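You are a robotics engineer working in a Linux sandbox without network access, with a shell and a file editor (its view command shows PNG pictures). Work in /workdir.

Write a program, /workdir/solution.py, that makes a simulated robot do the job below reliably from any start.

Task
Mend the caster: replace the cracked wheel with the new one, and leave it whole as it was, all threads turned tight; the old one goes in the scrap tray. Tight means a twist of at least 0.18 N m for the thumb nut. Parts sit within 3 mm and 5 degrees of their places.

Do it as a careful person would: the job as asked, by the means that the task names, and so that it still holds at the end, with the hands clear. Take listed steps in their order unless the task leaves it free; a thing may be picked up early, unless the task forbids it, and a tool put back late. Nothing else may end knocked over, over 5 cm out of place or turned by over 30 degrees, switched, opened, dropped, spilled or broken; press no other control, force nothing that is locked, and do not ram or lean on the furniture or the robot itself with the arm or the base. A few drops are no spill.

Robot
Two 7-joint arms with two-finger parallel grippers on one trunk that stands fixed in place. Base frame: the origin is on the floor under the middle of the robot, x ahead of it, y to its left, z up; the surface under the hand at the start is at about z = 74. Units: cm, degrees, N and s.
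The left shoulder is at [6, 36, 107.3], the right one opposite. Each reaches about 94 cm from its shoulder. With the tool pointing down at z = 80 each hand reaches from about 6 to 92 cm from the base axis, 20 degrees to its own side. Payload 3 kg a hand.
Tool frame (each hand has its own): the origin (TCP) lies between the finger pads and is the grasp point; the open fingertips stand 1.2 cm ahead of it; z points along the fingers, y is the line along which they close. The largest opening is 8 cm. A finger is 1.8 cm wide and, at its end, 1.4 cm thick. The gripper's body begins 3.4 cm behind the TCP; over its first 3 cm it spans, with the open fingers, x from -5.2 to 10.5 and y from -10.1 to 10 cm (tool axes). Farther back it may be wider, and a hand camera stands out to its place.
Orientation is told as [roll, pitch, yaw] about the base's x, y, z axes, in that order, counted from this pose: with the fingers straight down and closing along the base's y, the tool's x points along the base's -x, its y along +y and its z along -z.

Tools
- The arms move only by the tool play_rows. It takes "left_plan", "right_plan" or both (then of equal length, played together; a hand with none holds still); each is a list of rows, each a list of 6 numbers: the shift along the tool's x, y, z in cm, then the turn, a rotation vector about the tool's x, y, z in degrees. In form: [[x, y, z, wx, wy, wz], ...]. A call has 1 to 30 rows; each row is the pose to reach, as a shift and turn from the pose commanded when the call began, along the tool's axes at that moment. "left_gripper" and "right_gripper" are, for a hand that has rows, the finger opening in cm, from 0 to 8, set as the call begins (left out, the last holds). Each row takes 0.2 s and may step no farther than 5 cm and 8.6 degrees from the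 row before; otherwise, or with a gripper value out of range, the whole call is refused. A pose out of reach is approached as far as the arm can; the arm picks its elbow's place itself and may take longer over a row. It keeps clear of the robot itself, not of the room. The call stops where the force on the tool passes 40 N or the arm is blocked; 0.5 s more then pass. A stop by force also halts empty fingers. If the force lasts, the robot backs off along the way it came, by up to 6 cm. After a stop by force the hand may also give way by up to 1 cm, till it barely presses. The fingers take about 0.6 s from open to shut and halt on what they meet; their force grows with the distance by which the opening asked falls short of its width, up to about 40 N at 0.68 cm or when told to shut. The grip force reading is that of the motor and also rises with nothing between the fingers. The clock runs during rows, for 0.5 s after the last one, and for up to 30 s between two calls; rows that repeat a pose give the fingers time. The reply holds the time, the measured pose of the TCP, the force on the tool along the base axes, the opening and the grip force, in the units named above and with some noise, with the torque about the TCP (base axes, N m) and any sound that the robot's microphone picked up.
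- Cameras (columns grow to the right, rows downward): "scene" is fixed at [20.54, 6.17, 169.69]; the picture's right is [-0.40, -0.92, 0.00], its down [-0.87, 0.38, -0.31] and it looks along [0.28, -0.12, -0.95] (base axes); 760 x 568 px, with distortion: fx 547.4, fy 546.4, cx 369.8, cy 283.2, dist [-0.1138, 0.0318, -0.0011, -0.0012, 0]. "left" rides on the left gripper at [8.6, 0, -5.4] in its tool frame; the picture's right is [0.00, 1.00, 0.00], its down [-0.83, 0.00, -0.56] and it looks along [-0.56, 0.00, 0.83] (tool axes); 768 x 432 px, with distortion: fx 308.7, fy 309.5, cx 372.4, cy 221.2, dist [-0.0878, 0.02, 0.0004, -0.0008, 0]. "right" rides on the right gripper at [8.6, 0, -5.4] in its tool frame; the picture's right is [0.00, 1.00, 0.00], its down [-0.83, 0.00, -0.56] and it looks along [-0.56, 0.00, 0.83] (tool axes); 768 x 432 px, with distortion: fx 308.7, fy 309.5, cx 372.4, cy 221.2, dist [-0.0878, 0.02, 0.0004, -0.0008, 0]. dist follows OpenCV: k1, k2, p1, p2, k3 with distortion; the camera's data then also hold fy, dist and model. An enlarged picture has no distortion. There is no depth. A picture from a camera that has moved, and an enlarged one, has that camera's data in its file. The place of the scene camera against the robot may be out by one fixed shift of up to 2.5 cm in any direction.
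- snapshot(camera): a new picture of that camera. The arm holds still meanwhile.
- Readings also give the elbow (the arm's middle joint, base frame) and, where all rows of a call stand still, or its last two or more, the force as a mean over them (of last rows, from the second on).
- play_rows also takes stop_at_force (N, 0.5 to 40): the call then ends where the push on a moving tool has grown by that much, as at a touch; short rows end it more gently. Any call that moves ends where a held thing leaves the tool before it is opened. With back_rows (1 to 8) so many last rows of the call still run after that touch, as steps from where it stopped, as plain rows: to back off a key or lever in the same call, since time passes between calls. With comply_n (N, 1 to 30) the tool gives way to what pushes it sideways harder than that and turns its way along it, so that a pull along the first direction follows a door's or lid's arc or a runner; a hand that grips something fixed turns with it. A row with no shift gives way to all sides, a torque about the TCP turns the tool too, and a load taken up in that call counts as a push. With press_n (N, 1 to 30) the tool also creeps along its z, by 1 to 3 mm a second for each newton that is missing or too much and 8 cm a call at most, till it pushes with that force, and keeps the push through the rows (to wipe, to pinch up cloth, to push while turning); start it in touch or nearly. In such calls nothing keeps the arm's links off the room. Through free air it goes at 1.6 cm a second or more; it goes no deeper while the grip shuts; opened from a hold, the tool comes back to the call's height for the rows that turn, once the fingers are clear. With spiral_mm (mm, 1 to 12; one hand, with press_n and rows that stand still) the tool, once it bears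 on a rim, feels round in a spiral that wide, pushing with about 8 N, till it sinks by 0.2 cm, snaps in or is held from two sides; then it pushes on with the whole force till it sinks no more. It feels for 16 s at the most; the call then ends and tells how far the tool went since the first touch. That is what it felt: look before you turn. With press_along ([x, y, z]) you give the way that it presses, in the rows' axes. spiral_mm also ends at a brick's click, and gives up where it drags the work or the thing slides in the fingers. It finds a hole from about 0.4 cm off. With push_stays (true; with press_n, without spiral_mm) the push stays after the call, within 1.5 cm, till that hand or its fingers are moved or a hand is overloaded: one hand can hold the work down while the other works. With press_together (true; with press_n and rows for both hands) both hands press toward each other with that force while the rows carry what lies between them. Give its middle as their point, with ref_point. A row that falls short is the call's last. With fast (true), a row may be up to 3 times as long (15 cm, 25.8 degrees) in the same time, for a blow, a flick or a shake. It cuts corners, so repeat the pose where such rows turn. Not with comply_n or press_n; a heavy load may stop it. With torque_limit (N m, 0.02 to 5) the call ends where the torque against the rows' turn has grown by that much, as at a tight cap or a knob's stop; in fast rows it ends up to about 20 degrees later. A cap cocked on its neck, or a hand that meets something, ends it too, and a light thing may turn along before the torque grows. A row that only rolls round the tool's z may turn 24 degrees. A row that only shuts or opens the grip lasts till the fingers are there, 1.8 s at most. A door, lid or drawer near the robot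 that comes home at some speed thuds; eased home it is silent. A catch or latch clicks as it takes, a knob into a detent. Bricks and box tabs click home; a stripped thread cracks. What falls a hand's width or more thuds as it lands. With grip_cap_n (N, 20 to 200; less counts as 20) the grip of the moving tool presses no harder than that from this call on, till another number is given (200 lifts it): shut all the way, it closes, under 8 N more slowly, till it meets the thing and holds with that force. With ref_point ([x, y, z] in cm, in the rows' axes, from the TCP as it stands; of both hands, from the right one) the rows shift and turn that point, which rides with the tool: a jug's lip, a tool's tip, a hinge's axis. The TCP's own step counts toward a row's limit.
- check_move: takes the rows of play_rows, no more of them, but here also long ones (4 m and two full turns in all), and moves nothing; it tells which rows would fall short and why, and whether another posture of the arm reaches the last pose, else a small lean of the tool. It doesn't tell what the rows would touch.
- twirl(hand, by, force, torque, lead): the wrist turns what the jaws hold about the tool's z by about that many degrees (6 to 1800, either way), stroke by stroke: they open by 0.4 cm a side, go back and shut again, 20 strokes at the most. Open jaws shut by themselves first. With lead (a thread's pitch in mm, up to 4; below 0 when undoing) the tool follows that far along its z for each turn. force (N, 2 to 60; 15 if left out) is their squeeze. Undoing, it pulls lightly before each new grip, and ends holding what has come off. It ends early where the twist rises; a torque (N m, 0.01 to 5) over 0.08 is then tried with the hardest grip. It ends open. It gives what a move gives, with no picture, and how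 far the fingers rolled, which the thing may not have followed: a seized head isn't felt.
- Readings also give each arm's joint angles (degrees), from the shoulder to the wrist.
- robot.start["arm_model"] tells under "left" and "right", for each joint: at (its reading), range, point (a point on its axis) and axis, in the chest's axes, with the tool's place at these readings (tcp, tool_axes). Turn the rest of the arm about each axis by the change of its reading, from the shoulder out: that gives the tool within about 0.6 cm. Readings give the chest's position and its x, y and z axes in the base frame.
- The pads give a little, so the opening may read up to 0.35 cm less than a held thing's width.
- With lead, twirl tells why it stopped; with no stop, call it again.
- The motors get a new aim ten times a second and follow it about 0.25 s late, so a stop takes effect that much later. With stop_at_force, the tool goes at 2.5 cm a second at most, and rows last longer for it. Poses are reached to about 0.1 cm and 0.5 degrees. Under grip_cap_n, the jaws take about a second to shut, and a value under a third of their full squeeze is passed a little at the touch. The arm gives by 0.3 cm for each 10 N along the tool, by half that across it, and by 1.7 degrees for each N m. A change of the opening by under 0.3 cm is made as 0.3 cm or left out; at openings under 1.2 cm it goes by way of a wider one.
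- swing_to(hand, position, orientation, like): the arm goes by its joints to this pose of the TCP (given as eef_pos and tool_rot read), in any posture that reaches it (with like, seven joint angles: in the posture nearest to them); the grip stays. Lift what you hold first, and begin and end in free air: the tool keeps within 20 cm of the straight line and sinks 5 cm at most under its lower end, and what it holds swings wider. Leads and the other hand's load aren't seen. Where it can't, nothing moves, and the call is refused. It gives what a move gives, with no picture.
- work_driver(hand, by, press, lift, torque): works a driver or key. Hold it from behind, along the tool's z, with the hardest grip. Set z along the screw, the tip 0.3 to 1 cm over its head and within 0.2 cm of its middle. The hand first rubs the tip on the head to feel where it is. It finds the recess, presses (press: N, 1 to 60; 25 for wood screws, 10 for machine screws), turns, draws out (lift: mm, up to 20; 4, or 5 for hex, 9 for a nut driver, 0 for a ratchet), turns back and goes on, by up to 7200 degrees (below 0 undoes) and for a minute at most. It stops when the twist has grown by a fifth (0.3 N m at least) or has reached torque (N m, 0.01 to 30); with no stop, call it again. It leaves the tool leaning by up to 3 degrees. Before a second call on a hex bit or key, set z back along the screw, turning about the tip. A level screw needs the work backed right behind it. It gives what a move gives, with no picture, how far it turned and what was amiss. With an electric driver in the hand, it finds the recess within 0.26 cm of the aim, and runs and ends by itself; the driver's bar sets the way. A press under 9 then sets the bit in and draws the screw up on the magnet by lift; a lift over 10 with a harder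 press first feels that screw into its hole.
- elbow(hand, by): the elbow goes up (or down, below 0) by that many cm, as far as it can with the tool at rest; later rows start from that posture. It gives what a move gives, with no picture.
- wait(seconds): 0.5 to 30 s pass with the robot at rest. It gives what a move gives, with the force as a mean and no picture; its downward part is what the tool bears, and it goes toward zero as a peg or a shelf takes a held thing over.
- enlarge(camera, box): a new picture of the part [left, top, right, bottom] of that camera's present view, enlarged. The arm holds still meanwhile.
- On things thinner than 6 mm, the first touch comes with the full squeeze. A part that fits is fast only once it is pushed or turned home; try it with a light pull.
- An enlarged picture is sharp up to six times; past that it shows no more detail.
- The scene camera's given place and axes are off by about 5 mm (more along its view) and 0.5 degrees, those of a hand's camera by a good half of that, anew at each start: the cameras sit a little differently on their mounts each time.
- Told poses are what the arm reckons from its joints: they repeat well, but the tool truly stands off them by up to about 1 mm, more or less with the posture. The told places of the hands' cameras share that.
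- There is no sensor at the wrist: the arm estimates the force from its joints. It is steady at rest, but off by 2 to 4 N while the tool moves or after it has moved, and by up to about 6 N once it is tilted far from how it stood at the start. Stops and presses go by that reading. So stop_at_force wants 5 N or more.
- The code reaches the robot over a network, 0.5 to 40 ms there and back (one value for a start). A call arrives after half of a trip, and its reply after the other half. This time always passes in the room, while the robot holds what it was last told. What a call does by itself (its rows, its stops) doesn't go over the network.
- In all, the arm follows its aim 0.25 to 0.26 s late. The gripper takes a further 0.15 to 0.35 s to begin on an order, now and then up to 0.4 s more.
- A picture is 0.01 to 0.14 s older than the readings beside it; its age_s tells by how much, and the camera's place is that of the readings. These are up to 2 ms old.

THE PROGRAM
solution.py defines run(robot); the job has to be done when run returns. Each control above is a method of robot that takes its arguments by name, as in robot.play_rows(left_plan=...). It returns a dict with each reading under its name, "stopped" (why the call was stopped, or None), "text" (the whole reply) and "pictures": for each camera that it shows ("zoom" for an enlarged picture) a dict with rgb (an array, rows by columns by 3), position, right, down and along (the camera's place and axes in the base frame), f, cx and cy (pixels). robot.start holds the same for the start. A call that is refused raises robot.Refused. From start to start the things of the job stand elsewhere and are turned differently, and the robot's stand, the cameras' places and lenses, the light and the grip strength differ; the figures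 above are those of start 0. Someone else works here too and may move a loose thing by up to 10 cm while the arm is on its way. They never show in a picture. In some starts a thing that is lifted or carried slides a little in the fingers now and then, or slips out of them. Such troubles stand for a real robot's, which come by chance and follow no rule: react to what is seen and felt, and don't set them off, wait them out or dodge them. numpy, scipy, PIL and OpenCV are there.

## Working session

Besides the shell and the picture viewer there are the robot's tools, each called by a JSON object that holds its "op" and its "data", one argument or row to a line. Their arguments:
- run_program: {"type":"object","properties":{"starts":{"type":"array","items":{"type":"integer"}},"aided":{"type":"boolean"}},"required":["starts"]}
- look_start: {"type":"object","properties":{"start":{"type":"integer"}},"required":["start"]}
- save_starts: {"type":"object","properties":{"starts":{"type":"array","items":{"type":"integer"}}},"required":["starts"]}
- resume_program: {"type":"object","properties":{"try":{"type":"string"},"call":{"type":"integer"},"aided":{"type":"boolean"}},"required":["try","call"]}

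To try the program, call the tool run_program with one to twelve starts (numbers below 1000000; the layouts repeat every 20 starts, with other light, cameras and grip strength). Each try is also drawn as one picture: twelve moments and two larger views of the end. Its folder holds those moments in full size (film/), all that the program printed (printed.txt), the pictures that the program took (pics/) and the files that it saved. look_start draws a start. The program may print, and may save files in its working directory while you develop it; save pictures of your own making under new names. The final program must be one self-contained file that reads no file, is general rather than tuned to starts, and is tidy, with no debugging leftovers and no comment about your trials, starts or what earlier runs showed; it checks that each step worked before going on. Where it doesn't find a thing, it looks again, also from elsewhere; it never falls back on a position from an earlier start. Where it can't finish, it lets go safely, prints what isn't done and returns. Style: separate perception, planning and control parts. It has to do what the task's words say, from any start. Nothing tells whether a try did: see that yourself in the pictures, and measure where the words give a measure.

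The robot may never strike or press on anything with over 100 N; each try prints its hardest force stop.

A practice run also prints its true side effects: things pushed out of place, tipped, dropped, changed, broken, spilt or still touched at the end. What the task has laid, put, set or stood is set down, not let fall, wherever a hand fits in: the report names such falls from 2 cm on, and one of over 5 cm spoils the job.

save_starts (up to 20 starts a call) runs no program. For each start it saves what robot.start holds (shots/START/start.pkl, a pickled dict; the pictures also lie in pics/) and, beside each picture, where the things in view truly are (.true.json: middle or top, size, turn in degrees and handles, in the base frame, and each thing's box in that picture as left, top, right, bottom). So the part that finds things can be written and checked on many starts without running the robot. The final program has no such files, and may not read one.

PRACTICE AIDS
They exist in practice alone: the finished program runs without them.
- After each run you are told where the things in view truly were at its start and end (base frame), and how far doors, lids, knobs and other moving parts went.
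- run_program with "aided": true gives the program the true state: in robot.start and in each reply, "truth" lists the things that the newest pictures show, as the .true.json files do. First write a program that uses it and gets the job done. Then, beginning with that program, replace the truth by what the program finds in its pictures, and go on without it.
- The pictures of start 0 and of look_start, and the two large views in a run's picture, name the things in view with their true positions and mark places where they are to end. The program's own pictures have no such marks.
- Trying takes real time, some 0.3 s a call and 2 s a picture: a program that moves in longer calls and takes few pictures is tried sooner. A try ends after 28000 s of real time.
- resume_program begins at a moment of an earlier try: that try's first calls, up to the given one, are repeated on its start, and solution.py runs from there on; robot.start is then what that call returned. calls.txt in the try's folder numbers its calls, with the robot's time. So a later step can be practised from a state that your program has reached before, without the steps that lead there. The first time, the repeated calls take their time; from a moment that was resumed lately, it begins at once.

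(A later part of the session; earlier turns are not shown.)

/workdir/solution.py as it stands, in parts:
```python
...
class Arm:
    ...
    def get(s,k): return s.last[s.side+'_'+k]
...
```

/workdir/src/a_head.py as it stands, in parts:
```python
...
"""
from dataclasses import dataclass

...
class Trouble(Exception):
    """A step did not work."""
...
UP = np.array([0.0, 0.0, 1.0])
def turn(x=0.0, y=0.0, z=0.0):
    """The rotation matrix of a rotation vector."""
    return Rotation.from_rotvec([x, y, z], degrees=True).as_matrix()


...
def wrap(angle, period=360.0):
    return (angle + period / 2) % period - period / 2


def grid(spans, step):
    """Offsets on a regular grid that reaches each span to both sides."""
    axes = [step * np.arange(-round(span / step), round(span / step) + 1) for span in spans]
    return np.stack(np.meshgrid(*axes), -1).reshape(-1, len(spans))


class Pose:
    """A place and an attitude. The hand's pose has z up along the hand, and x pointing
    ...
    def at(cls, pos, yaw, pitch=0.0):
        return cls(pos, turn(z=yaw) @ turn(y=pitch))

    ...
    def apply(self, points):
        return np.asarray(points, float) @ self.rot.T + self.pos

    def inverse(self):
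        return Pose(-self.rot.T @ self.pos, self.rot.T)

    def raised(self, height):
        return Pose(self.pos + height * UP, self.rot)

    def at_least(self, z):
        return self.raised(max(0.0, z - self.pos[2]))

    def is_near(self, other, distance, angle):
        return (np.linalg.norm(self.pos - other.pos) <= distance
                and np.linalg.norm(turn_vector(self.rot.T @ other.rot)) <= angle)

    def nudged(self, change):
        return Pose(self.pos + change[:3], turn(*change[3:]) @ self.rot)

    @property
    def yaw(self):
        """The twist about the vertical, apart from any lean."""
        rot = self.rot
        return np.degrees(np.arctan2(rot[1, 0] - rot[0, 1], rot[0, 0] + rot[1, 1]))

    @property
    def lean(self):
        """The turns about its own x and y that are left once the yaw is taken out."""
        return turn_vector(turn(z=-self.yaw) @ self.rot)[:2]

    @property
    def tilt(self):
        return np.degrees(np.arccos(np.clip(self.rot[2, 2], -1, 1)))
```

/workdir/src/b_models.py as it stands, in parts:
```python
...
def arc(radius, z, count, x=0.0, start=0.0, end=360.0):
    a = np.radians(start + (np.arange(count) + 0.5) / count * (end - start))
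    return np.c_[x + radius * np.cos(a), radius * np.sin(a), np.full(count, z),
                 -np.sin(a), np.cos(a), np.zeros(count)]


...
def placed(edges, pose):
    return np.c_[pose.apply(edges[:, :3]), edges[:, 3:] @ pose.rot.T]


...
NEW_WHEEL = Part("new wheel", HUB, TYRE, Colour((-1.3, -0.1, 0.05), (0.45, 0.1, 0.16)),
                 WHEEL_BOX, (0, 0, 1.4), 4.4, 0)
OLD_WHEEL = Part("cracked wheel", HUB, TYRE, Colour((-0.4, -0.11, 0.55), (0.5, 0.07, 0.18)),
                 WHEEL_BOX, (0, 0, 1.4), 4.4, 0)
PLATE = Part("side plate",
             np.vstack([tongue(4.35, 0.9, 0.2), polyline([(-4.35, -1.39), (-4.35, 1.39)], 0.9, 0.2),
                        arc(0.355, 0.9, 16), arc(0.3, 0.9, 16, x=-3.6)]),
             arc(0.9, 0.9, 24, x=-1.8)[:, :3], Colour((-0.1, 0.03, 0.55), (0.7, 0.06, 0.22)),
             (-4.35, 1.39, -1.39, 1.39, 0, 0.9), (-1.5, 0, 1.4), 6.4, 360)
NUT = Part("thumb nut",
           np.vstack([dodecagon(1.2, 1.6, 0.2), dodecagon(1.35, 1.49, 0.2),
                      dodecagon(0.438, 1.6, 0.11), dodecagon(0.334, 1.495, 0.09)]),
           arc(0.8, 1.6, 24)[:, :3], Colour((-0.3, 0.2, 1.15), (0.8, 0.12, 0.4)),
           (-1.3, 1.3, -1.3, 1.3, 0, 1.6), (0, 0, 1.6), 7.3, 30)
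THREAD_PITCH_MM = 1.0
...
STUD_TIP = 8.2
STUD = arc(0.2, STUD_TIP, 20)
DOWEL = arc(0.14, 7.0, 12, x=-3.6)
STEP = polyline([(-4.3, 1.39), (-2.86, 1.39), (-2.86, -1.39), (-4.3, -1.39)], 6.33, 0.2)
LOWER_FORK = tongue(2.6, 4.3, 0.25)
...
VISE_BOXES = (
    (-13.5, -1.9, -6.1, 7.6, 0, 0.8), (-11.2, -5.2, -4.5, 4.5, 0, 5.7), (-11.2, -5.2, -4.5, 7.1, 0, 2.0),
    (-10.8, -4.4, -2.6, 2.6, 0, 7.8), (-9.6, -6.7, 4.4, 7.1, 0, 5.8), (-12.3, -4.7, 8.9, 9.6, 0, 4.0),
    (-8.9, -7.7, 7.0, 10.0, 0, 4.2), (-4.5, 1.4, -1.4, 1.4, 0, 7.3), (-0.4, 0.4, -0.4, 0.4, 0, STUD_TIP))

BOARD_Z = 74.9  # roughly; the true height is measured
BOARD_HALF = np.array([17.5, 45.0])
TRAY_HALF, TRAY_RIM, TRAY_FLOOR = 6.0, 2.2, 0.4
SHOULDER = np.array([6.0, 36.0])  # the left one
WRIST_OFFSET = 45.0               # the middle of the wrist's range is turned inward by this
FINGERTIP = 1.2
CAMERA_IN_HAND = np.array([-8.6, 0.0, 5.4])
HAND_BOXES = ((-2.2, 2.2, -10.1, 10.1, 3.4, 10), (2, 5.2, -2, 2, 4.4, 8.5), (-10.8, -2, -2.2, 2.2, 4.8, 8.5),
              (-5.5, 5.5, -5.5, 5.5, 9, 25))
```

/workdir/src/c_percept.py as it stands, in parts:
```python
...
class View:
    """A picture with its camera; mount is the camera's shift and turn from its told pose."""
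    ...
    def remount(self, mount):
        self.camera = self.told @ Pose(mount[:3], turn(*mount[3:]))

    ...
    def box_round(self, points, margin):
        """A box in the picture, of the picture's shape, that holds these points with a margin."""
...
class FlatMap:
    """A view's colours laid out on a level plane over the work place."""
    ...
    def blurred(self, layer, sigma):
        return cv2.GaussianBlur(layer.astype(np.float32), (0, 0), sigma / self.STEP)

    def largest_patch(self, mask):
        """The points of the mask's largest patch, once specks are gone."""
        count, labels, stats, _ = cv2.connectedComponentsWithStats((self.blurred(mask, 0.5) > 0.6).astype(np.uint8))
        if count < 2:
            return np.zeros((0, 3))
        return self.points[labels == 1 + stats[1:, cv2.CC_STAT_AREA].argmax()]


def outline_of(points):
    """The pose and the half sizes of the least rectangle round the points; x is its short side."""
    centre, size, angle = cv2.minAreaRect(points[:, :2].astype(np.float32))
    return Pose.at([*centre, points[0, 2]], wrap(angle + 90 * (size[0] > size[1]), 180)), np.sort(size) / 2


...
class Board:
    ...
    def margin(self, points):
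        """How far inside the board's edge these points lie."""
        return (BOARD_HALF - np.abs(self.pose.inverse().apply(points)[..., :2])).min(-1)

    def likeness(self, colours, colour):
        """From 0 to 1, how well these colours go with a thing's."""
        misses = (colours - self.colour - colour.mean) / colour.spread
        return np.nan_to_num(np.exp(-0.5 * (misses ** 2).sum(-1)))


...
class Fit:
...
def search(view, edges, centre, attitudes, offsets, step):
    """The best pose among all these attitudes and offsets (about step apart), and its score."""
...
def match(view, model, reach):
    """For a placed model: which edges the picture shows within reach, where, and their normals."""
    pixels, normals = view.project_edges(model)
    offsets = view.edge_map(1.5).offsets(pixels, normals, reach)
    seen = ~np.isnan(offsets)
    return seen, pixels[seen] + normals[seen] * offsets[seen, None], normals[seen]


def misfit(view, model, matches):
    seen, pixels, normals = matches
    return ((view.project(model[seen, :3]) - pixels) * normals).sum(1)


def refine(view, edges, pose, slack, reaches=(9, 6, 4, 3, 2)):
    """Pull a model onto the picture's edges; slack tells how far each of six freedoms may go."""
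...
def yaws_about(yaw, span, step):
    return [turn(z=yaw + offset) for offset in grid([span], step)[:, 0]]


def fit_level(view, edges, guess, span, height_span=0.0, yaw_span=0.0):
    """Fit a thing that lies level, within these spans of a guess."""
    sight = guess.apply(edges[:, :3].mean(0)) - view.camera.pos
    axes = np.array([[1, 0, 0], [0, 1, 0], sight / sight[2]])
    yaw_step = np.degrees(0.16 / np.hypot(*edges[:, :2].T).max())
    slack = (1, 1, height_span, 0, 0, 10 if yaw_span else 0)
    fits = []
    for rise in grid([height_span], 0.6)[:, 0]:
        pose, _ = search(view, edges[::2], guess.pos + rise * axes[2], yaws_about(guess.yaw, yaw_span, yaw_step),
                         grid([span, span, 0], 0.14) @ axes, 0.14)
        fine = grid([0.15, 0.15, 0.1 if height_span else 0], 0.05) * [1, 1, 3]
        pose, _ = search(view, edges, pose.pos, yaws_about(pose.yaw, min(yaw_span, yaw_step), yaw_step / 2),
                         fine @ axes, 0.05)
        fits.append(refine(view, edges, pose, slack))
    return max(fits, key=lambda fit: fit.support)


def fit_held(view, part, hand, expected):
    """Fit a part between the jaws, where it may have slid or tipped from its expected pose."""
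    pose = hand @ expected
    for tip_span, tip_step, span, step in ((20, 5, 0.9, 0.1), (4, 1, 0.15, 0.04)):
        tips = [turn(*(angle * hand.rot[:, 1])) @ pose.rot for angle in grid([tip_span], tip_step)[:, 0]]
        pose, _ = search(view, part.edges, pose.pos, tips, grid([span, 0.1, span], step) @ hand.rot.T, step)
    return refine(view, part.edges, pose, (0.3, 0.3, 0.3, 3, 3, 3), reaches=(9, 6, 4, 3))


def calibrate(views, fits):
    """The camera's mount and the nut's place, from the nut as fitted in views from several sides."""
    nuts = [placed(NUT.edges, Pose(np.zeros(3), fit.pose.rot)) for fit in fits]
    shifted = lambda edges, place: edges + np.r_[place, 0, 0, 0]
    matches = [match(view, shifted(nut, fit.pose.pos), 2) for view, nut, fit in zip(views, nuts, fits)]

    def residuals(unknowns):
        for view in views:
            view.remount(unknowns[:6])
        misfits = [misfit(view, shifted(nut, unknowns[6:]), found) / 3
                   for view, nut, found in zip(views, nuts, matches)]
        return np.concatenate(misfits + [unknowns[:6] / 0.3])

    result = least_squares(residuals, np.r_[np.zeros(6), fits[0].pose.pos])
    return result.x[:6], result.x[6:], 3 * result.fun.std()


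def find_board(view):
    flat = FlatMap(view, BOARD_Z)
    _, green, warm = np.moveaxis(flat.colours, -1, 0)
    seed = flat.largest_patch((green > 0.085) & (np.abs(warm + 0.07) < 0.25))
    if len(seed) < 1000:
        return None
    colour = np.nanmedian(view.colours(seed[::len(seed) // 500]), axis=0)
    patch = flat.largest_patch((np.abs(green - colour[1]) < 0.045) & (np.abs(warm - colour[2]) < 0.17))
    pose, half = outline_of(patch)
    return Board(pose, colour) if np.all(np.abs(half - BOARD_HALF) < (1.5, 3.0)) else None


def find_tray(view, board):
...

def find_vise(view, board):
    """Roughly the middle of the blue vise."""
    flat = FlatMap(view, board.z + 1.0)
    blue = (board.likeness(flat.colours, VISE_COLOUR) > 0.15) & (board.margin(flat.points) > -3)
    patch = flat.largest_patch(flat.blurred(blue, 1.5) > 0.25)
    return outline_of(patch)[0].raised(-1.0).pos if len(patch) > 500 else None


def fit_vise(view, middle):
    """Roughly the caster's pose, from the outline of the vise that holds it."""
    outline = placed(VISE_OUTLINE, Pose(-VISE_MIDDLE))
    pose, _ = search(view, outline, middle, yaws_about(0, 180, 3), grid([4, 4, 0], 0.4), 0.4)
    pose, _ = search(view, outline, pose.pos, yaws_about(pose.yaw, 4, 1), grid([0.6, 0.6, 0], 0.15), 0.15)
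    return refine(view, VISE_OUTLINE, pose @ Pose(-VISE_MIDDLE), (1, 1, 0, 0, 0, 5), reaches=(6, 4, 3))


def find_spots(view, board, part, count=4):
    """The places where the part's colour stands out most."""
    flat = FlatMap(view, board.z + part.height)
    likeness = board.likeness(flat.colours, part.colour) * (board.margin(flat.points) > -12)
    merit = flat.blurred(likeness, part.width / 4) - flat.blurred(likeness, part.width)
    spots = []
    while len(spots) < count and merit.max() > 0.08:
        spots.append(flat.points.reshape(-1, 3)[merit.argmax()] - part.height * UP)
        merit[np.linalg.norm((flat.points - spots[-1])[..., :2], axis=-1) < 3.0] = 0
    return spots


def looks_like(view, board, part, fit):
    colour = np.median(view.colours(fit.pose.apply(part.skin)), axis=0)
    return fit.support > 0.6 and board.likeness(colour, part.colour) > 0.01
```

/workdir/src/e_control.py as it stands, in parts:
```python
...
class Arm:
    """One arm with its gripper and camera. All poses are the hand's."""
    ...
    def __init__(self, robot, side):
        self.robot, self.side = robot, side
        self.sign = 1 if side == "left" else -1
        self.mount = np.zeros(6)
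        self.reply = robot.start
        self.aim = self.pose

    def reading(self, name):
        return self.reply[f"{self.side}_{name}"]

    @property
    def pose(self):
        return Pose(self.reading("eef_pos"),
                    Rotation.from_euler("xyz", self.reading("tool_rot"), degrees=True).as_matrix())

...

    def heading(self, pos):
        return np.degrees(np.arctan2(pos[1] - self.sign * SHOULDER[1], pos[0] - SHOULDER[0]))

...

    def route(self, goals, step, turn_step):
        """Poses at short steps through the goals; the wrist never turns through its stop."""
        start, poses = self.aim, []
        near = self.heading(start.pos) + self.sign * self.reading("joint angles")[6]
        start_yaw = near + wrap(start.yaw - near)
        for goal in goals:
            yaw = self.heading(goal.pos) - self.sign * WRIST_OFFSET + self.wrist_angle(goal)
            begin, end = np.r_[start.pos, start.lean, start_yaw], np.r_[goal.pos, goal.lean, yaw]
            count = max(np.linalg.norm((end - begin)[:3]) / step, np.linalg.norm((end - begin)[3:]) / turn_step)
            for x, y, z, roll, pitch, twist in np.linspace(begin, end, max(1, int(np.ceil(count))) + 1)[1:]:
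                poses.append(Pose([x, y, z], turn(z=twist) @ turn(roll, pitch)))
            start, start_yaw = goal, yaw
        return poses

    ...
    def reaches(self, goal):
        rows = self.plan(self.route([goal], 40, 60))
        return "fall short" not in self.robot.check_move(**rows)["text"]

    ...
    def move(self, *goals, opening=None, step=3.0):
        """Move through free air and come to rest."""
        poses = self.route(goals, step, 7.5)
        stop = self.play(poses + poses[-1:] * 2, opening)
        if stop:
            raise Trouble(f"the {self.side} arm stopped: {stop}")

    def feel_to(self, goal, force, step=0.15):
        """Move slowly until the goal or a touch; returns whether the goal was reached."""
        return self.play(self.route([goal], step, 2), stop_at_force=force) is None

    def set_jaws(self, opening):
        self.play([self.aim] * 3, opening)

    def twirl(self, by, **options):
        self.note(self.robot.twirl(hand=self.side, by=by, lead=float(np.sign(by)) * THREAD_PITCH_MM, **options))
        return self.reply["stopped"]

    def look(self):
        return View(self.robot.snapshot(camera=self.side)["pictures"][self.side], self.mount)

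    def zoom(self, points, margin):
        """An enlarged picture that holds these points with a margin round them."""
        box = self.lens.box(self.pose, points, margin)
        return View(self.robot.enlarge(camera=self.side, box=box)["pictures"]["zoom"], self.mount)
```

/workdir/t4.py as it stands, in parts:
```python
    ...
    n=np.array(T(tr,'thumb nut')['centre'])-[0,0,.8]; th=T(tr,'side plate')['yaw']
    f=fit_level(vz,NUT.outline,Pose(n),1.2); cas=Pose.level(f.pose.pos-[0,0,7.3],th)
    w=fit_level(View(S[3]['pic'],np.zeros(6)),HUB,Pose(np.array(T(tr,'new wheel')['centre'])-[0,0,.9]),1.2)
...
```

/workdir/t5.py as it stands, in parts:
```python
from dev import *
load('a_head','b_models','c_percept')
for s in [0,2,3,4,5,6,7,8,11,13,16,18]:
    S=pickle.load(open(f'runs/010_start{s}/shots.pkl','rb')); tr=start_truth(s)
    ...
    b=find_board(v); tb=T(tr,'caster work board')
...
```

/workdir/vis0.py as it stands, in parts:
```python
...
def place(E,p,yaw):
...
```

View /workdir/tmp/a.png

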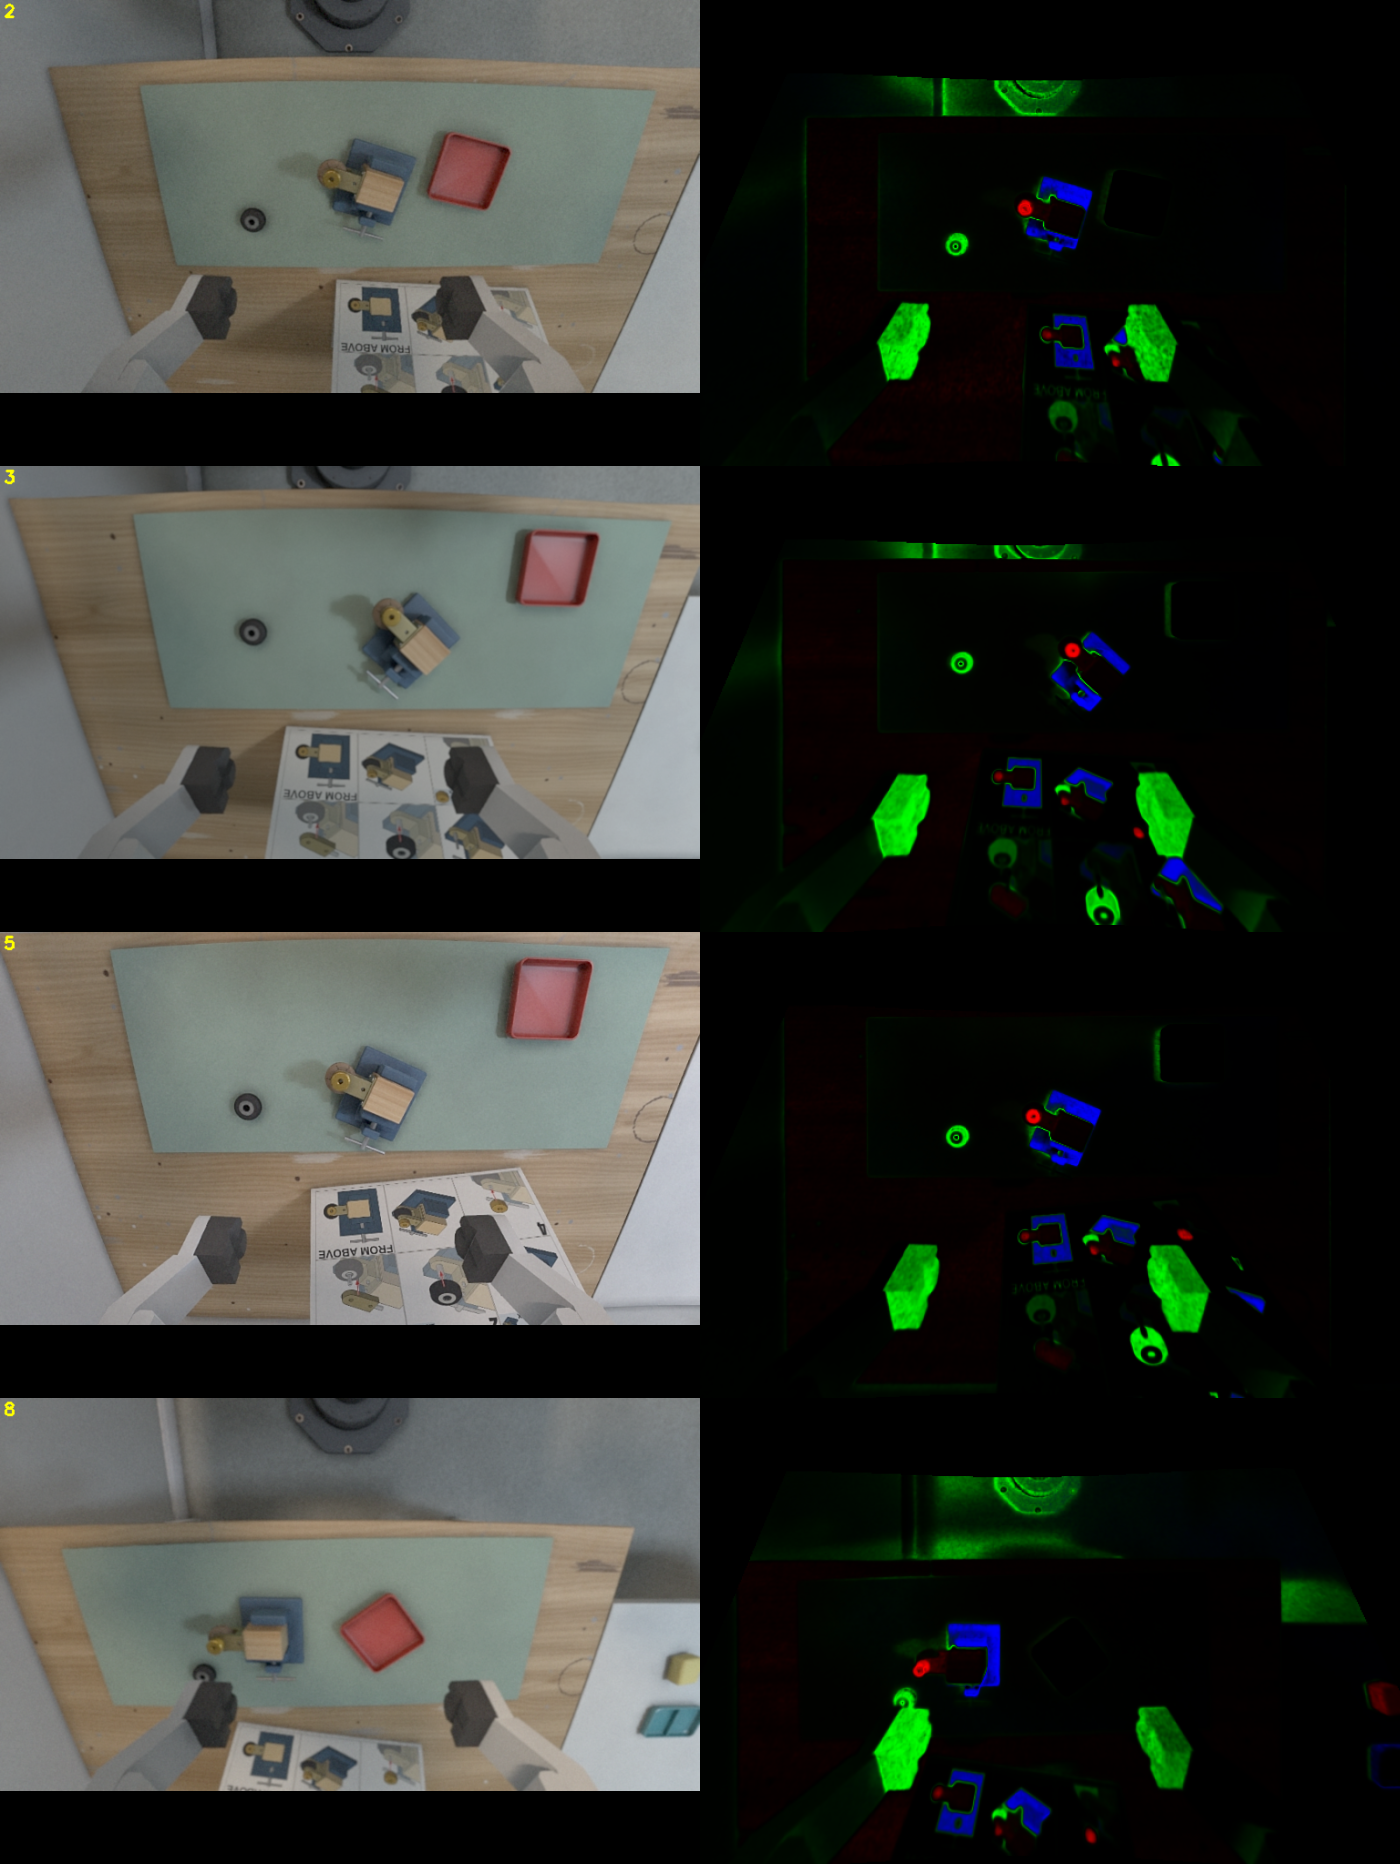

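```bash
cd /workdir && python3 - <<'EOF'
s=open('src/c_percept.py').read()
a=s.index('def find_vise('); b=s.index('def fit_vise(')
s=s[:a]+'''def find_vise(view, board):
    """Roughly the middle of the blue vise."""
    flat = FlatMap(view, board.z)
    blue = flat.blurred((board.likeness(flat.colours, VISE_COLOUR) > 0.15) & (board.margin(flat.points) > -3), 0.4)
    patch = flat.points[(blue > 0.7) & (flat.distances(flat.peak(flat.blurred(blue, 6))) < 13)]
    return outline_of(patch)[0].pos if len(patch) > 400 else None


'''+s[b:]
s=s.replace("grid([4, 4, 0], 0.4), 0.4)","grid([4.8, 4.8, 0], 0.4), 0.4)")
a=s.index('def find_spots('); b=s.index('def looks_like(')
s=s[:a]+'''def find_spots(view, board, part, count=4):
    """The places on the board or close by it where the part's colour stands out most."""
    flat = FlatMap(view, board.z + part.height)
    likeness = board.likeness(flat.colours, part.colour)
    merit = flat.blurred(likeness, part.width / 4) - 2.5 * flat.blurred(likeness, part.width)
    merit *= np.interp(board.margin(flat.points), (-20, -15, -3, 0), (0, 0.3, 0.4, 1))
    merit[board.room_behind(flat.points) < -3] = 0
    spots = []
    while len(spots) < count and merit.max() > 0.03:
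        spots.append(flat.peak(merit) - part.height * UP)
        merit[flat.distances(spots[-1]) < 3.0] = 0
    return spots


'''+s[b:]
s=s.replace('''    def largest_patch(self''','''    def peak(self, layer):
        return self.points.reshape(-1, 3)[layer.argmax()]

    def distances(self, point):
        return np.linalg.norm((self.points - point)[..., :2], axis=-1)

    def largest_patch(self''')
s=s.replace('''    def likeness(self''','''    def room_behind(self, points):
        """How far in front of the board's far edge these points lie."""
        return BOARD_HALF[0] - self.pose.inverse().apply(points)[..., 0]

    def likeness(self''')
open('src/c_percept.py','w').write(s)
EOF
sed -i 's/Pose.level/Pose.at/' t4.py; python3 t5.py
```

```text
0 board [0.19 0.18] -0.2 tray [-0.1  0.2] mid [1.13 0.24] caster [0.22 0.32] 0.3 0.77 wheel [1.4, 1.7, 28.5, 2.3] nut [1.8] 0.6
2 board [-0.13 -0.09] -0.2 tray [-0.19 -0.55] mid [ 0.74 -0.17] caster [-0.15 -0.07] -0.2 0.75 wheel [1.5, 21.9, 1.6] nut [1.5] 0.6
3 board [-0.23  0.27] 0.0 tray [-0.13 -0.35] mid [0.42 0.25] caster [-0.02  0.21] -0.3 0.79 wheel [1.3, 1.8, 25.2, 24.3] nut [1.5] 0.7
4 board [0.11 0.35] 0.3 tray [0.15 0.2 ] mid [ 1.41 -0.21] caster [0.17 0.1 ] -0.1 0.76 wheel [1.3, 18.1, 2.1, 2.1] nut [2.9] 0.6
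5 board [-0.18  0.71] 0.2 tray [-0.17  0.3 ] mid [0.72 0.61] caster [0.09 0.72] -0.2 0.72 wheel [1.8, 1.2, 21.9, 16.4] nut [1.1] 0.6
6 board [-0.54 -0.08] -0.2 tray [-0.53 -0.7 ] mid [0.7  0.87] caster [-0.31 -0.22] -0.4 0.7 wheel [] nut [4.7] 0.6
7 board [ 0.22 -0.23] -0.5 tray [ 0.27 -0.4 ] mid [ 0.4  -0.24] caster [ 0.22 -0.06] -0.4 0.83 wheel [0.9, 37.5, 2.2, 35.7] nut [0.9] 0.6
8 board [0.21 0.2 ] 0.4 tray [-0.04 -0.16] mid [ 1.89 -0.01] caster [0.35 0.08] 0.6 0.74 wheel [15.3] nut [4.3] 0.6
11 board [ 0.01 -0.29] -0.7 tray [ 0.   -0.45] mid [ 1.38 -1.21] caster [ 0.17 -0.16] -0.9 0.67 wheel [0.9, 33.0, 25.5] nut [2.8] 0.6
13 board [ 0.03 -0.33] -0.3 tray [-0.05 -0.65] mid [ 1.98 -0.33] caster [ 0.1  -0.19] -0.2 0.73 wheel [18.2, 20.5] nut [4.5] 0.6
16 board [-0.02 -1.05] 0.0 tray [ 0.3  -1.33] mid [ 0.67 -0.31] caster [ 0.19 -0.52] -0.4 0.83 wheel [1.1, 42.6, 2.6, 41.5] nut [0.8] 0.6
18 board [-0.03  0.26] 0.2 tray [0.15 0.03] mid [0.48 0.42] caster [0.11 0.11] -0.1 0.79 wheel [1.7, 1.6] nut [2.8] 0.6
```

```bash
cd /workdir && python3 - <<'EOF'
s=open('src/c_percept.py').read()
s=s.replace("flat.blurred(likeness, part.width / 4) - 2.5 * flat.blurred(likeness, part.width)","flat.blurred(likeness, part.width / 3) - 2.2 * flat.blurred(likeness, 1.2 * part.width)")
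a=s.index('def fit_level('); b=s.index('def fit_held(')
s=s[:a]+'''def fit_level(view, edges, guess, span, height_span=0.0, yaw_span=0.0):
    """Fit a thing that lies level, within these spans of a guess."""
    middle = Pose(edges[:, :3].mean(0))
    edges, guess = placed(edges, middle.inverse()), guess @ middle
    sight = guess.pos - view.camera.pos
    axes = np.array([[1, 0, 0], [0, 1, 0], sight / sight[2]])
    yaw_step = np.degrees(0.16 / np.hypot(*edges[:, :2].T).max())
    fine = grid([0.15, 0.15, 0.1 if height_span else 0], 0.05) * [1, 1, 3]
    fits = []
    for rise in grid([height_span], 0.6)[:, 0]:
        pose, _ = search(view, edges[::2], guess.pos + rise * axes[2], yaws_about(guess.yaw, yaw_span, yaw_step),
                         grid([span, span, 0], 0.14) @ axes, 0.14)
        pose, _ = search(view, edges, pose.pos, yaws_about(pose.yaw, min(yaw_span, yaw_step), yaw_step / 2),
                         fine @ axes, 0.05)
        fits.append(refine(view, edges, pose, (1, 1, height_span, 0, 0, 10 if yaw_span else 0)))
    best = max(fits, key=lambda fit: fit.support)
    return Fit(best.pose @ middle.inverse(), best.support)


def fit_part(view, part, guess, span, height_span=0.6):
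    return fit_level(view, part.edges, guess, span, height_span, part.period / 2)


def fit_caster(view, guess, fitted):
    """Fit the open caster, with these parts in it; the stud's tip has the last word on its place."""
    fit = fit_level(view, caster_edges(fitted), guess, 1.2, 0, 6)
    stud = refine(view, STUD, fit.pose, (0.3, 0.3, 0, 0, 0, 0), reaches=(5, 3, 2))
    return Fit(stud.pose if stud.support > 0.7 else fit.pose, fit.support)


'''+s[b:]
a=s.index('def calibrate('); b=s.index('def find_board(')
s=s[:a]+'''def solve_mount(views, part, fits):
    """The one mount of the camera, and the one place of the part, that suit all these fits."""
    matches = [match(view, placed(part.edges, fit.pose), 2) for view, fit in zip(views, fits)]

    def residuals(unknowns):
        rows = [unknowns[:6] / 0.3]
        for view, fit, found in zip(views, fits, matches):
            view.remount(unknowns[:6])
            rows.append(misfit(view, placed(part.edges, Pose(unknowns[6:], fit.pose.rot)), found) / 3)
        return np.concatenate(rows)

    result = least_squares(residuals, np.r_[np.zeros(6), fits[0].pose.pos], loss="soft_l1")
    return result.x[:6], Pose(result.x[6:], fits[0].pose.rot), 3 * np.median(np.abs(result.fun))


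def calibrate(views, part, guess):
    """The camera's mount and a part's pose, from views of it from several sides; None if they disagree."""
    for span, height_span in ((1.6, 1.2), (0.2, 0.2)):
        fits = [fit_part(view, part, guess, span, height_span) for view in views]
        good = [(view, fit) for view, fit in zip(views, fits) if fit.support > 0.7]
        if len(good) < 4:
            return None
        mount, guess, scatter = solve_mount([view for view, _ in good], part, [fit for _, fit in good])
        for view in views:
            view.remount(mount)
    return (mount, guess) if scatter < 1.5 else None


'''+s[b:]
open('src/c_percept.py','w').write(s)

s=open('src/b_models.py').read()
s=s.replace("(0, 0, 1.6), 7.3, 30)","(0, 0, 1.45), 7.3, 30)")
s=s.replace('''BOARD_Z = 74.9''','''
def caster_edges(fitted):
    """What shows of the open caster with these parts in it."""
    if PLATE in fitted:
        return np.vstack([STUD, DOWEL, placed(PLATE.edges, Pose(PLATE.seat * UP))])
    return np.vstack([STUD, DOWEL, STEP, arc(1.3, NEW_WHEEL.seat + NEW_WHEEL.height, 32) if fitted else LOWER_FORK])


BOARD_Z = 74.9''')
s=s.replace('''    @property
    def height(self):
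        return self.box[5]
''','''    @property
    def height(self):
        return self.box[5]

    @property
    def middle(self):
        return np.array([(self.box[0] + self.box[1]) / 2, 0.0, 0.0])
''')
open('src/b_models.py','w').write(s)

s=open('src/e_control.py').read()
s=s.replace('''        self.aim = self.pose

    def reading''','''        self.aim = self.pose
        self.viewer = View(robot.start["pictures"][side], self.mount)
        self.camera_in_hand = self.pose.inverse() @ self.viewer.told

    def reading''')
s=s.replace('''        box = self.lens.box(self.pose, points, margin)
''','''        self.viewer.told = self.pose @ self.camera_in_hand
        self.viewer.remount(self.mount)
        box = self.viewer.box_round(points, margin)
''')
a=s.index('    def heading(self'); b=s.index('    def route(')
s=s[:a]+s[b:]
s=s.replace("self.heading(start.pos)","heading(self.side, start.pos)").replace("self.heading(goal.pos) - self.sign * WRIST_OFFSET + self.wrist_angle(goal)","resting_yaw(self.side, goal.pos) + wrist_angle(self.side, goal)")
s=s.replace('''        self.sign = 1 if side == "left" else -1\n''','').replace("self.sign *","SIDES[self.side] *")
open('src/e_control.py','w').write(s)
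EOF
cat > src/d_plan.py <<'EOF'
# ======================================================================================
# Planning: obstacles are pairs of a pose and a box
# ======================================================================================

SIDES = {"left": 1, "right": -1}
TRAVEL_HEIGHT = 11.6  # of the TCP over the board: the fingers clear the nut on its stud
CARRY_GAP = 1.0       # between a carried part and the stud's tip
WRIST_RANGE = 145.0


def shoulder(side):
    return SHOULDER * (1, SIDES[side])


def heading(side, pos):
    x, y = pos[:2] - shoulder(side)
    return np.degrees(np.arctan2(y, x))


def resting_yaw(side, pos):
    """The hand's yaw there with the wrist in the middle of its range."""
    return heading(side, pos) - SIDES[side] * WRIST_OFFSET


def wrist_angle(side, hand):
    return wrap(hand.yaw - resting_yaw(side, hand.pos))


def is_handy(side, hand):
    """Whether the arm gets there with ease."""
    return 28 < np.linalg.norm(hand.pos[:2] - shoulder(side)) < 74 and abs(wrist_angle(side, hand)) < WRIST_RANGE


def box_points(box, spacing):
    """Points on the faces of a box."""
    low, high = box[::2], box[1::2]
    axes = [np.linspace(a, b, int((b - a) / spacing) + 2) for a, b in zip(low, high)]
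    points = np.stack(np.meshgrid(*axes), -1).reshape(-1, 3)
    return points[((points == low) | (points == high)).any(1)]


def hand_points(opening):
    half = opening / 2
    finger = np.vstack([box_points((-0.9, 0.9, half, half + 1.4, -FINGERTIP, 0.8), 0.5),
                        box_points((-1.1, 1.1, half, half + 2.6, 0.8, 3.4), 0.8)])
    return np.vstack([finger, finger * (1, -1, 1)] + [box_points(box, 1.2) for box in HAND_BOXES])


def clearance(points, obstacles):
    """The least distance of the points from the obstacles; below 0 if they reach into one."""
    least = np.inf
    for pose, box in obstacles:
        local = pose.inverse().apply(points)
        outside = np.maximum(box[::2] - local, local - box[1::2])
        least = min(least, (np.linalg.norm(np.maximum(outside, 0), axis=1) + np.minimum(outside.max(1), 0)).min())
    return least


def leaflet_space(board):
    """The leaflet leans back from just behind the board, so the hand keeps out of there."""
    return board.pose @ Pose.at([BOARD_HALF[0] + 1.0, 0, -1], 0, 18), (0, 30, -60, 60, -10, 30)


def tray_walls(tray):
    wall = (TRAY_HALF - 0.4, TRAY_HALF, -TRAY_HALF, TRAY_HALF, 0, TRAY_RIM)
    return [(tray @ Pose.at(np.zeros(3), yaw), wall) for yaw in (0, 90, 180, 270)]


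def turning_place(board, hand):
    """The nearest pose at which the hand can swing round without meeting the leaflet."""
    return Pose(hand.pos - max(0.0, 8.0 - board.room_behind(hand.pos)) * board.pose.rot[:, 0], hand.rot)


def viewpoint(target, yaw, pitch, distance, off_axis):
    """The hand's pose from which the camera has the target at this distance and angle."""
    sight = distance * turn(y=-off_axis) @ -UP
    return Pose.at(target, yaw, pitch) @ Pose(-CAMERA_IN_HAND - sight)


def calibration_views(target, yaw):
    return [viewpoint(target, yaw + swing, pitch, distance, off_axis) for swing, pitch, distance, off_axis in (
        (0, 0, 20, 25), (0, 0, 13, 42), (-80, 0, 13, 42), (80, 0, 13, 42), (0, 22, 15, 25), (0, -15, 15, 40))]


def grip_pose(part, pose, yaw, pitch=0.0):
    """The hand on a lying part, with the fingertips just off what it lies on."""
    sag = FINGERTIP * (np.cos(np.radians(pitch)) - 1) + 0.9 * abs(np.sin(np.radians(pitch)))
    return Pose.at(pose.apply(part.grip) + sag * UP, yaw, pitch)


def plan_grips(side, part, pose, obstacles):
    """The hand's poses and openings for taking a part, the roomiest and straightest first."""
    if part is PLATE:
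        yaws = {pose.yaw + 180: 0.0, pose.yaw: 0.8}
    else:
        step = part.period or 10
        yaws = dict.fromkeys(pose.yaw + np.arange(step / 2, 360, step), 0.0)
    options = []
    for spare, spare_cost in ((2.0, 0.0), (0.9, 0.7)):
        points = hand_points(part.width + spare)
        for (yaw, cost), pitch in product(yaws.items(), (0, 12, 25, -12, -25)):
            hand = grip_pose(part, pose, yaw, pitch)
            roll = abs(wrist_angle(side, hand))
            room = clearance(hand.apply(points), obstacles) if roll < WRIST_RANGE else 0.0
            if room > 0.15:
                merit = min(room, 1.5) - cost - spare_cost - (0.8 + abs(pitch) / 100) * bool(pitch) - roll / 1000
                options.append((merit, hand, part.width + spare))
    return [option[1:] for option in sorted(options, key=lambda option: -option[0])]


def plan_parking(side, taker, part, in_hand, board, caster, obstacles):
    """Free places on the board, nearest to the axle first, where one arm can lay the part down
    and the taker can grip it straight."""
    spots = board.pose.apply(grid([*(BOARD_HALF - 6), 0], 1.5))
    points = hand_points(part.width + 2.0)
    for spot in spots[np.argsort(np.linalg.norm(spots - caster.apply([3, 0, 0]), axis=1))]:
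        if clearance(spot[None], obstacles) < 6.0:
            continue
        for swing in (0, -45, 45, -90, 90):
            yaw = caster.yaw + 180 + swing
            pose = Pose.at(spot, yaw + in_hand.yaw) @ Pose(-part.middle)
            hands = ((side, pose @ in_hand.inverse()),
                     (taker, grip_pose(part, pose, pose.yaw + 180 if part is PLATE else yaw)))
            if all(is_handy(arm, hand) and clearance(hand.apply(points), obstacles) > 1.6 for arm, hand in hands):
                return pose
    raise Trouble(f"there is no free place for the {part.name}")


EOF
sed -i 's/^from dataclasses import dataclass/from dataclasses import dataclass\nfrom itertools import product/' src/a_head.py
cat > src/f_job.py <<'EOF'
# ======================================================================================
# The job
# ======================================================================================

class Bench:
    """What is known of the work place, and the ways of looking at it."""

    def __init__(self, robot):
        self.right, self.left = Arm(robot, "right"), Arm(robot, "left")
        self.arm = self.left  # the one that is out over the board
        self.board = self.tray = self.caster = None
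        self.fitted = [OLD_WHEEL, PLATE, NUT]  # the parts in the caster
        self.places = {}                       # where the other parts were last seen
        self.held, self.in_hand = None, None   # the part in the jaws, and its pose there

    def obstacles(self, but=None):
        return ([leaflet_space(self.board)] + [(self.caster, box) for box in VISE_BOXES] + tray_walls(self.tray)
                + [(pose, part.box) for part, pose in self.places.items() if part is not but]
                + [(self.seat(part), part.box) for part in self.fitted if but not in self.fitted])

    def seat(self, part):
        return self.caster.raised(part.seat)

    def safe_z(self):
        if self.held is None:
            return self.board.z + TRAVEL_HEIGHT
        hanging = (Pose(np.zeros(3), self.arm.aim.rot) @ self.in_hand).apply(box_points(self.held.box, 9))
        return self.board.z + max(STUD_TIP + CARRY_GAP - hanging[:, 2].min(), TRAVEL_HEIGHT - 1.0)

    def travel(self, goal, opening=None):
        """Take the hand over the goal, at a height that clears all on the board."""
        if self.board is None:
            self.arm.move(goal, opening=opening)
            return
        start, end = self.arm.aim.at_least(self.safe_z()), goal.at_least(self.safe_z())
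        way = [] if start.is_near(end, 3, 10) else [turning_place(self.board, pose) for pose in (start, end)]
        if start.pos[2] > self.arm.aim.pos[2] + 1.0:
            self.arm.move(start)
        self.arm.move(start, *way, end, opening=opening)

    def park(self):
        self.travel(Pose([36, 38 * SIDES[self.arm.side], 110]))

    def use(self, arm):
        if arm is not self.arm:
            self.park()
            self.arm = arm

    def overviews(self):
        """Pictures of the work place from above, from one place after another."""
        for along in (0, -20, 20):
            middle = Pose([49, -4, 116]) if self.board is None else self.board.pose.raised(40)
            hand = middle @ Pose.at([0, along, 0], 0, 15)
            for _ in range(8):
                if self.arm.reaches(hand):
                    self.travel(hand, opening=None if self.held else 8)
                    yield self.arm.look()
                    break
                inward = shoulder(self.arm.side) - hand.pos[:2]
                hand = Pose(hand.pos + np.r_[4 * inward / np.linalg.norm(inward), -1], hand.rot)

    def update(self, view):
        """Note where the tray and the vise stand in an overview; returns whether both were seen."""
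        tray, middle = find_tray(view, self.board), find_vise(view, self.board)
        self.tray = tray or self.tray
        if middle is None:
            return False
        fit = fit_vise(self.arm.zoom(middle + [[0, 0, 0], [0, 0, 8]], 11), middle)
        if fit.support > 0.55:
            self.caster = fit.pose
        return tray is not None and fit.support > 0.55

    def survey(self):
        self.use(self.right)
        boards = filter(None, map(find_board, self.overviews()))
        self.board = next(boards, None)
        if self.board is None:
            raise Trouble("the work board is not to be seen")
        for view in self.overviews():
            self.board = find_board(view) or self.board
            if self.update(view):
                break
        else:
            raise Trouble("the vise or the scrap tray is not to be seen")

    def calibrate(self, part, guess, yaw):
        """Find how the working arm's camera sits on its mount; returns the part's exact pose."""
        top, views = guess.apply(part.middle + part.height * UP), []
        for hand in calibration_views(top, yaw):
            hand = hand.at_least(self.safe_z())
            if clearance(hand.apply(hand_points(8)), self.obstacles()) > 0.5 and self.arm.reaches(hand):
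                self.travel(hand)
                views.append(self.arm.zoom(top[None], part.width / 2 + 1.8))
        result = calibrate(views, part, guess)
        if result is None:
            raise Trouble(f"the views of the {part.name} do not agree")
        self.arm.mount, pose = result
        return pose

    def measure_caster(self):
        """Calibrate on the nut, which also gives the exact place of the caster and height of the board."""
        nut = self.calibrate(NUT, self.seat(NUT), self.caster.yaw + 180)
        self.caster = Pose(nut.pos - NUT.seat * UP, self.caster.rot)
        self.tray = self.tray.raised(self.caster.pos[2] - self.board.z)
        self.board.pose = self.board.pose.raised(self.caster.pos[2] - self.board.z)

    def face_caster(self):
        self.travel(self.caster @ Pose.at([-6, 0, 0], 180))

    def see_caster(self):
        """Measure the open caster; if it is not where it was, look for the vise again."""
        overviews = self.overviews()
        while True:
            self.face_caster()
            view = self.arm.zoom(self.caster.apply(caster_edges(self.fitted)[:, :3]), 1.0)
            fit = fit_caster(view, self.caster, self.fitted)
            if fit.support > 0.55:
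                self.caster = fit.pose
                return
            if not any(self.update(view) for view in overviews):
                raise Trouble("the caster is not to be seen")

    def see_in_caster(self, part):
        """The part's pose if it is on the axle or the stud, else None."""
        self.face_caster()
        guess = self.seat(part).raised(0.3)
        view = self.arm.zoom(guess.apply(part.edges[:, :3]), 1.2)
        fit = fit_level(view, part.edges, guess, 1.2, 0.6, min(part.period / 2, 30))
        there = looks_like(view, self.board, part, fit) and fit.pose.pos[2] > self.seat(part).pos[2] - 0.4
        self.fitted = [other for other in self.fitted if other is not part] + [part] * there
        if there:
            self.places.pop(part, None)
        return fit.pose if there else None

    def see_lying(self, part, guess, span):
        """The part's pose if it lies about there, else None."""
        middle = guess.apply(part.middle)
        for swing in (0, -90 * SIDES[self.arm.side]):
            hand = Pose.at(middle, self.board.pose.yaw + swing).at_least(self.safe_z())
            hand = hand if self.arm.reaches(hand) else None
            if hand is None or clearance(hand.apply(hand_points(8)), [leaflet_space(self.board)]) < 0:
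                continue
            self.travel(hand)
            view = self.arm.zoom(middle[None] + part.height * UP, span + 3.0)
            fit = fit_part(view, part, guess, span)
            if looks_like(view, self.board, part, fit):
                self.places[part] = fit.pose
                return fit.pose
        return None

    def locate(self, part):
        """Find a part: where it was last seen, in the caster, or anywhere on and about the board."""
        self.use(self.right)
        last = self.places.pop(part, None)
        pose = last and self.see_lying(part, last, 1.5)
        if not pose and last is None:
            pose = self.see_in_caster(part)
        if pose:
            return pose
        for view in self.overviews():
            self.update(view)
            for spot in find_spots(view, self.board, part):
                pose = self.see_lying(part, Pose(spot - part.middle), 2.0)
                if pose:
                    return pose
            pose = self.see_in_caster(part)
            if pose:
                return pose
        raise Trouble(f"the {part.name} is not to be found")

    def see_held(self):
        """Measure how the part sits in the jaws; returns its pose."""
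        part, hand = self.held, self.arm.pose
        if abs(self.arm.opening - part.width + 0.1) > 0.4:
            raise Trouble(f"the {part.name} is not in the jaws")
        view = self.arm.zoom((hand @ self.in_hand).apply(part.edges[:, :3]), 0.6)
        fit = fit_held(view, part, hand, self.in_hand)
        if fit.support < 0.55:
            raise Trouble(f"the {part.name} sits askew in the jaws")
        self.in_hand = hand.inverse() @ fit.pose
        return fit.pose


EOF
cat > build.sh <<'EOF'
#!/bin/bash
cd /workdir; cat src/a_head.py src/b_models.py src/c_percept.py src/d_plan.py src/e_control.py src/f_job.py "$@" > solution.py; python3 -c "import ast;ast.parse(open('solution.py').read())"; wc -l solution.py
EOF
chmod +x build.sh
cat > e8.py <<'EOF'
np.set_printoptions(suppress=True,linewidth=220,precision=2)
def short(t): return ' | '.join(l for l in t.split('\n') if not l.startswith(('left_','chest','right_elbow','right_joint','time_s')))
def truth(b,*names):
    r=b.arm.robot.snapshot(camera='right')
    for t in r['truth']:
        if t['name'] in names and 'centre' in t: print('   T',t['name'],t['centre'],t['yaw'],t['tilt'])
def run(robot):
    if 'right' not in robot.start.get('pictures',{}): robot.start=robot.snapshot(camera='right'); robot.start['pictures'].update(robot.snapshot(camera='left')['pictures'])
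    b=Bench(robot); b.arm=A=b.right; A.mount=np.array([0.389,0.343,-0.326,0.328,0.077,0.103])
    b.board=Board(Pose([50,-8,75.1]),np.zeros(3)); b.survey=None
    v=next(b.overviews()); b.board=find_board(v); b.board.pose=b.board.pose.raised(0.2); print(b.update(v),b.caster.pos,b.caster.yaw,b.tray.pos)
    b.fitted=[]
    b.places={NUT:Pose([45,-25,75.1]),PLATE:Pose.at([43.1,-32.9,75.1],-124)@Pose(-PLATE.middle),NEW_WHEEL:Pose([63.7,-11.2,75.1])}
    for part in (NEW_WHEEL,PLATE,NUT):
        pose=b.locate(part); print(part.name,pose.pos,pose.yaw)
        hand,opening=plan_grips('right',part,pose,b.obstacles(part))[0]; print('grip',hand.pos,hand.yaw,hand.lean,opening)
        b.travel(hand,opening); print(A.feel_to(hand,9,0.3)); A.set_jaws(0); print(short(A.reply['text']))
        b.held,b.in_hand=part,A.pose.inverse()@pose; b.places.pop(part)
        b.see_caster(); print('caster',b.caster.pos,b.caster.yaw); b.see_held(); h=b.in_hand; print('in hand',h.pos,h.yaw,h.lean)
        seat=b.seat(part).raised(0.6*(part is NUT))
        if part is not PLATE: seat=seat@Pose.at([0,0,0],180+h.yaw)
        hand=seat@h.inverse(); b.travel(hand); print('over',A.pose.pos-hand.pos)
        print(A.feel_to(hand.raised(-0.3),8)); print(short(A.reply['text'])); print('short of seat',A.pose.pos-hand.pos)
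        p=b.see_held(); print('seen',p.pos-seat.pos,p.tilt); truth(b,part.name,'caster vise')
        if part is NUT: break
        A.set_jaws(part.width+1.5); b.held=None; p=b.see_in_caster(part); print('in caster',p.pos-seat.pos,p.yaw-seat.yaw); truth(b,part.name)
    b.held=None
    for k in range(5):
        stop=A.twirl(1800,force=30,torque=0.3); print(short(A.reply['text'])); truth(b,'thumb nut','caster vise')
        if stop: break
    p=b.see_in_caster(NUT); print('in caster',p.pos-b.seat(NUT).pos)
EOF
./build.sh e8.py
```

```text
999 solution.py
```

{"op": "resume_program", "data": {
  "try": "006_start1",
  "call": 141,
  "aided": true
}}

```text
start 1: the program crashed; ended at 334 s after 2 calls; force stops 0; side effects: none; picture: runs/011_start1/film.png
truly, at the start (base frame, cm): caster vise middle [50.4, -1.6, 79.0], turned -123.0 degrees; new wheel middle [63.2, -21.0, 75.8], turned 139.0 degrees; side plate middle [46.3, -4.3, 81.8], turned -123.0 degrees; thumb nut middle [45.5, -5.6, 83.0], turned -123.0 degrees; cracked wheel middle [45.5, -5.6, 80.2], turned -123.0 degrees; scrap tray top [40.4, 16.3, 75.3], turned -89.0 degrees; caster work board middle [50.0, -8.5, 74.4], turned -89.0 degrees; scrap tray middle [40.4, 16.3, 76.0], turned -89.0 degrees; caster leaflet middle [83.6, 3.6, 87.3], turned -95.0 degrees
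truly, at the end (base frame, cm): caster vise middle [50.3, -1.6, 79.0], turned -124.0 degrees; new wheel middle [63.7, -11.2, 75.8], turned 141.0 degrees; side plate middle [43.1, -32.9, 75.3], turned -123.0 degrees; thumb nut middle [45.0, -25.0, 75.7], turned 57.0 degrees; cracked wheel middle [40.2, 16.4, 76.2], turned -90.0 degrees; scrap tray top [40.4, 16.3, 75.3], turned -89.0 degrees; caster work board middle [50.0, -8.5, 74.4], turned -89.0 degrees; caster leaflet middle [83.6, 3.6, 87.3], turned -95.0 degrees; scrap tray middle [40.4, 16.3, 76.0], turned -89.0 degrees
Traceback (most recent call last):
  File "solution.py", line 977, in run
    b=Bench(robot); b.arm=A=b.right; A.mount=np.array([0.389,0.343,-0.326,0.328,0.077,0.103])
  File "solution.py", line 794, in __init__
    self.right, self.left = Arm(robot, "right"), Arm(robot, "left")
                            ~~~^^^^^^^^^^^^^^^^
  File "solution.py", line 699, in __init__
    self.aim = self.pose
               ^^^^^^^^^
  File "solution.py", line 708, in pose
    return Pose(self.reading("eef_pos"),
                ~~~~~~~~~~~~^^^^^^^^^^^
  File "solution.py", line 704, in reading
    return self.reply[f"{self.side}_{name}"]
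           ~~~~~~~~~~^^^^^^^^^^^^^^^^^^^^^^^
KeyError: 'right_eef_pos'
```

```bash
cd /workdir && python3 - <<'EOF'
s=open('e8.py').read()
s=s.replace("robot.start=robot.snapshot(camera='right'); robot.start['pictures'].update(robot.snapshot(camera='left')['pictures'])","robot.start['pictures']={c:robot.snapshot(camera=c)['pictures'][c] for c in ('left','right')}")
open('e8.py','w').write(s)
EOF
./build.sh e8.py
```

```text
999 solution.py
```

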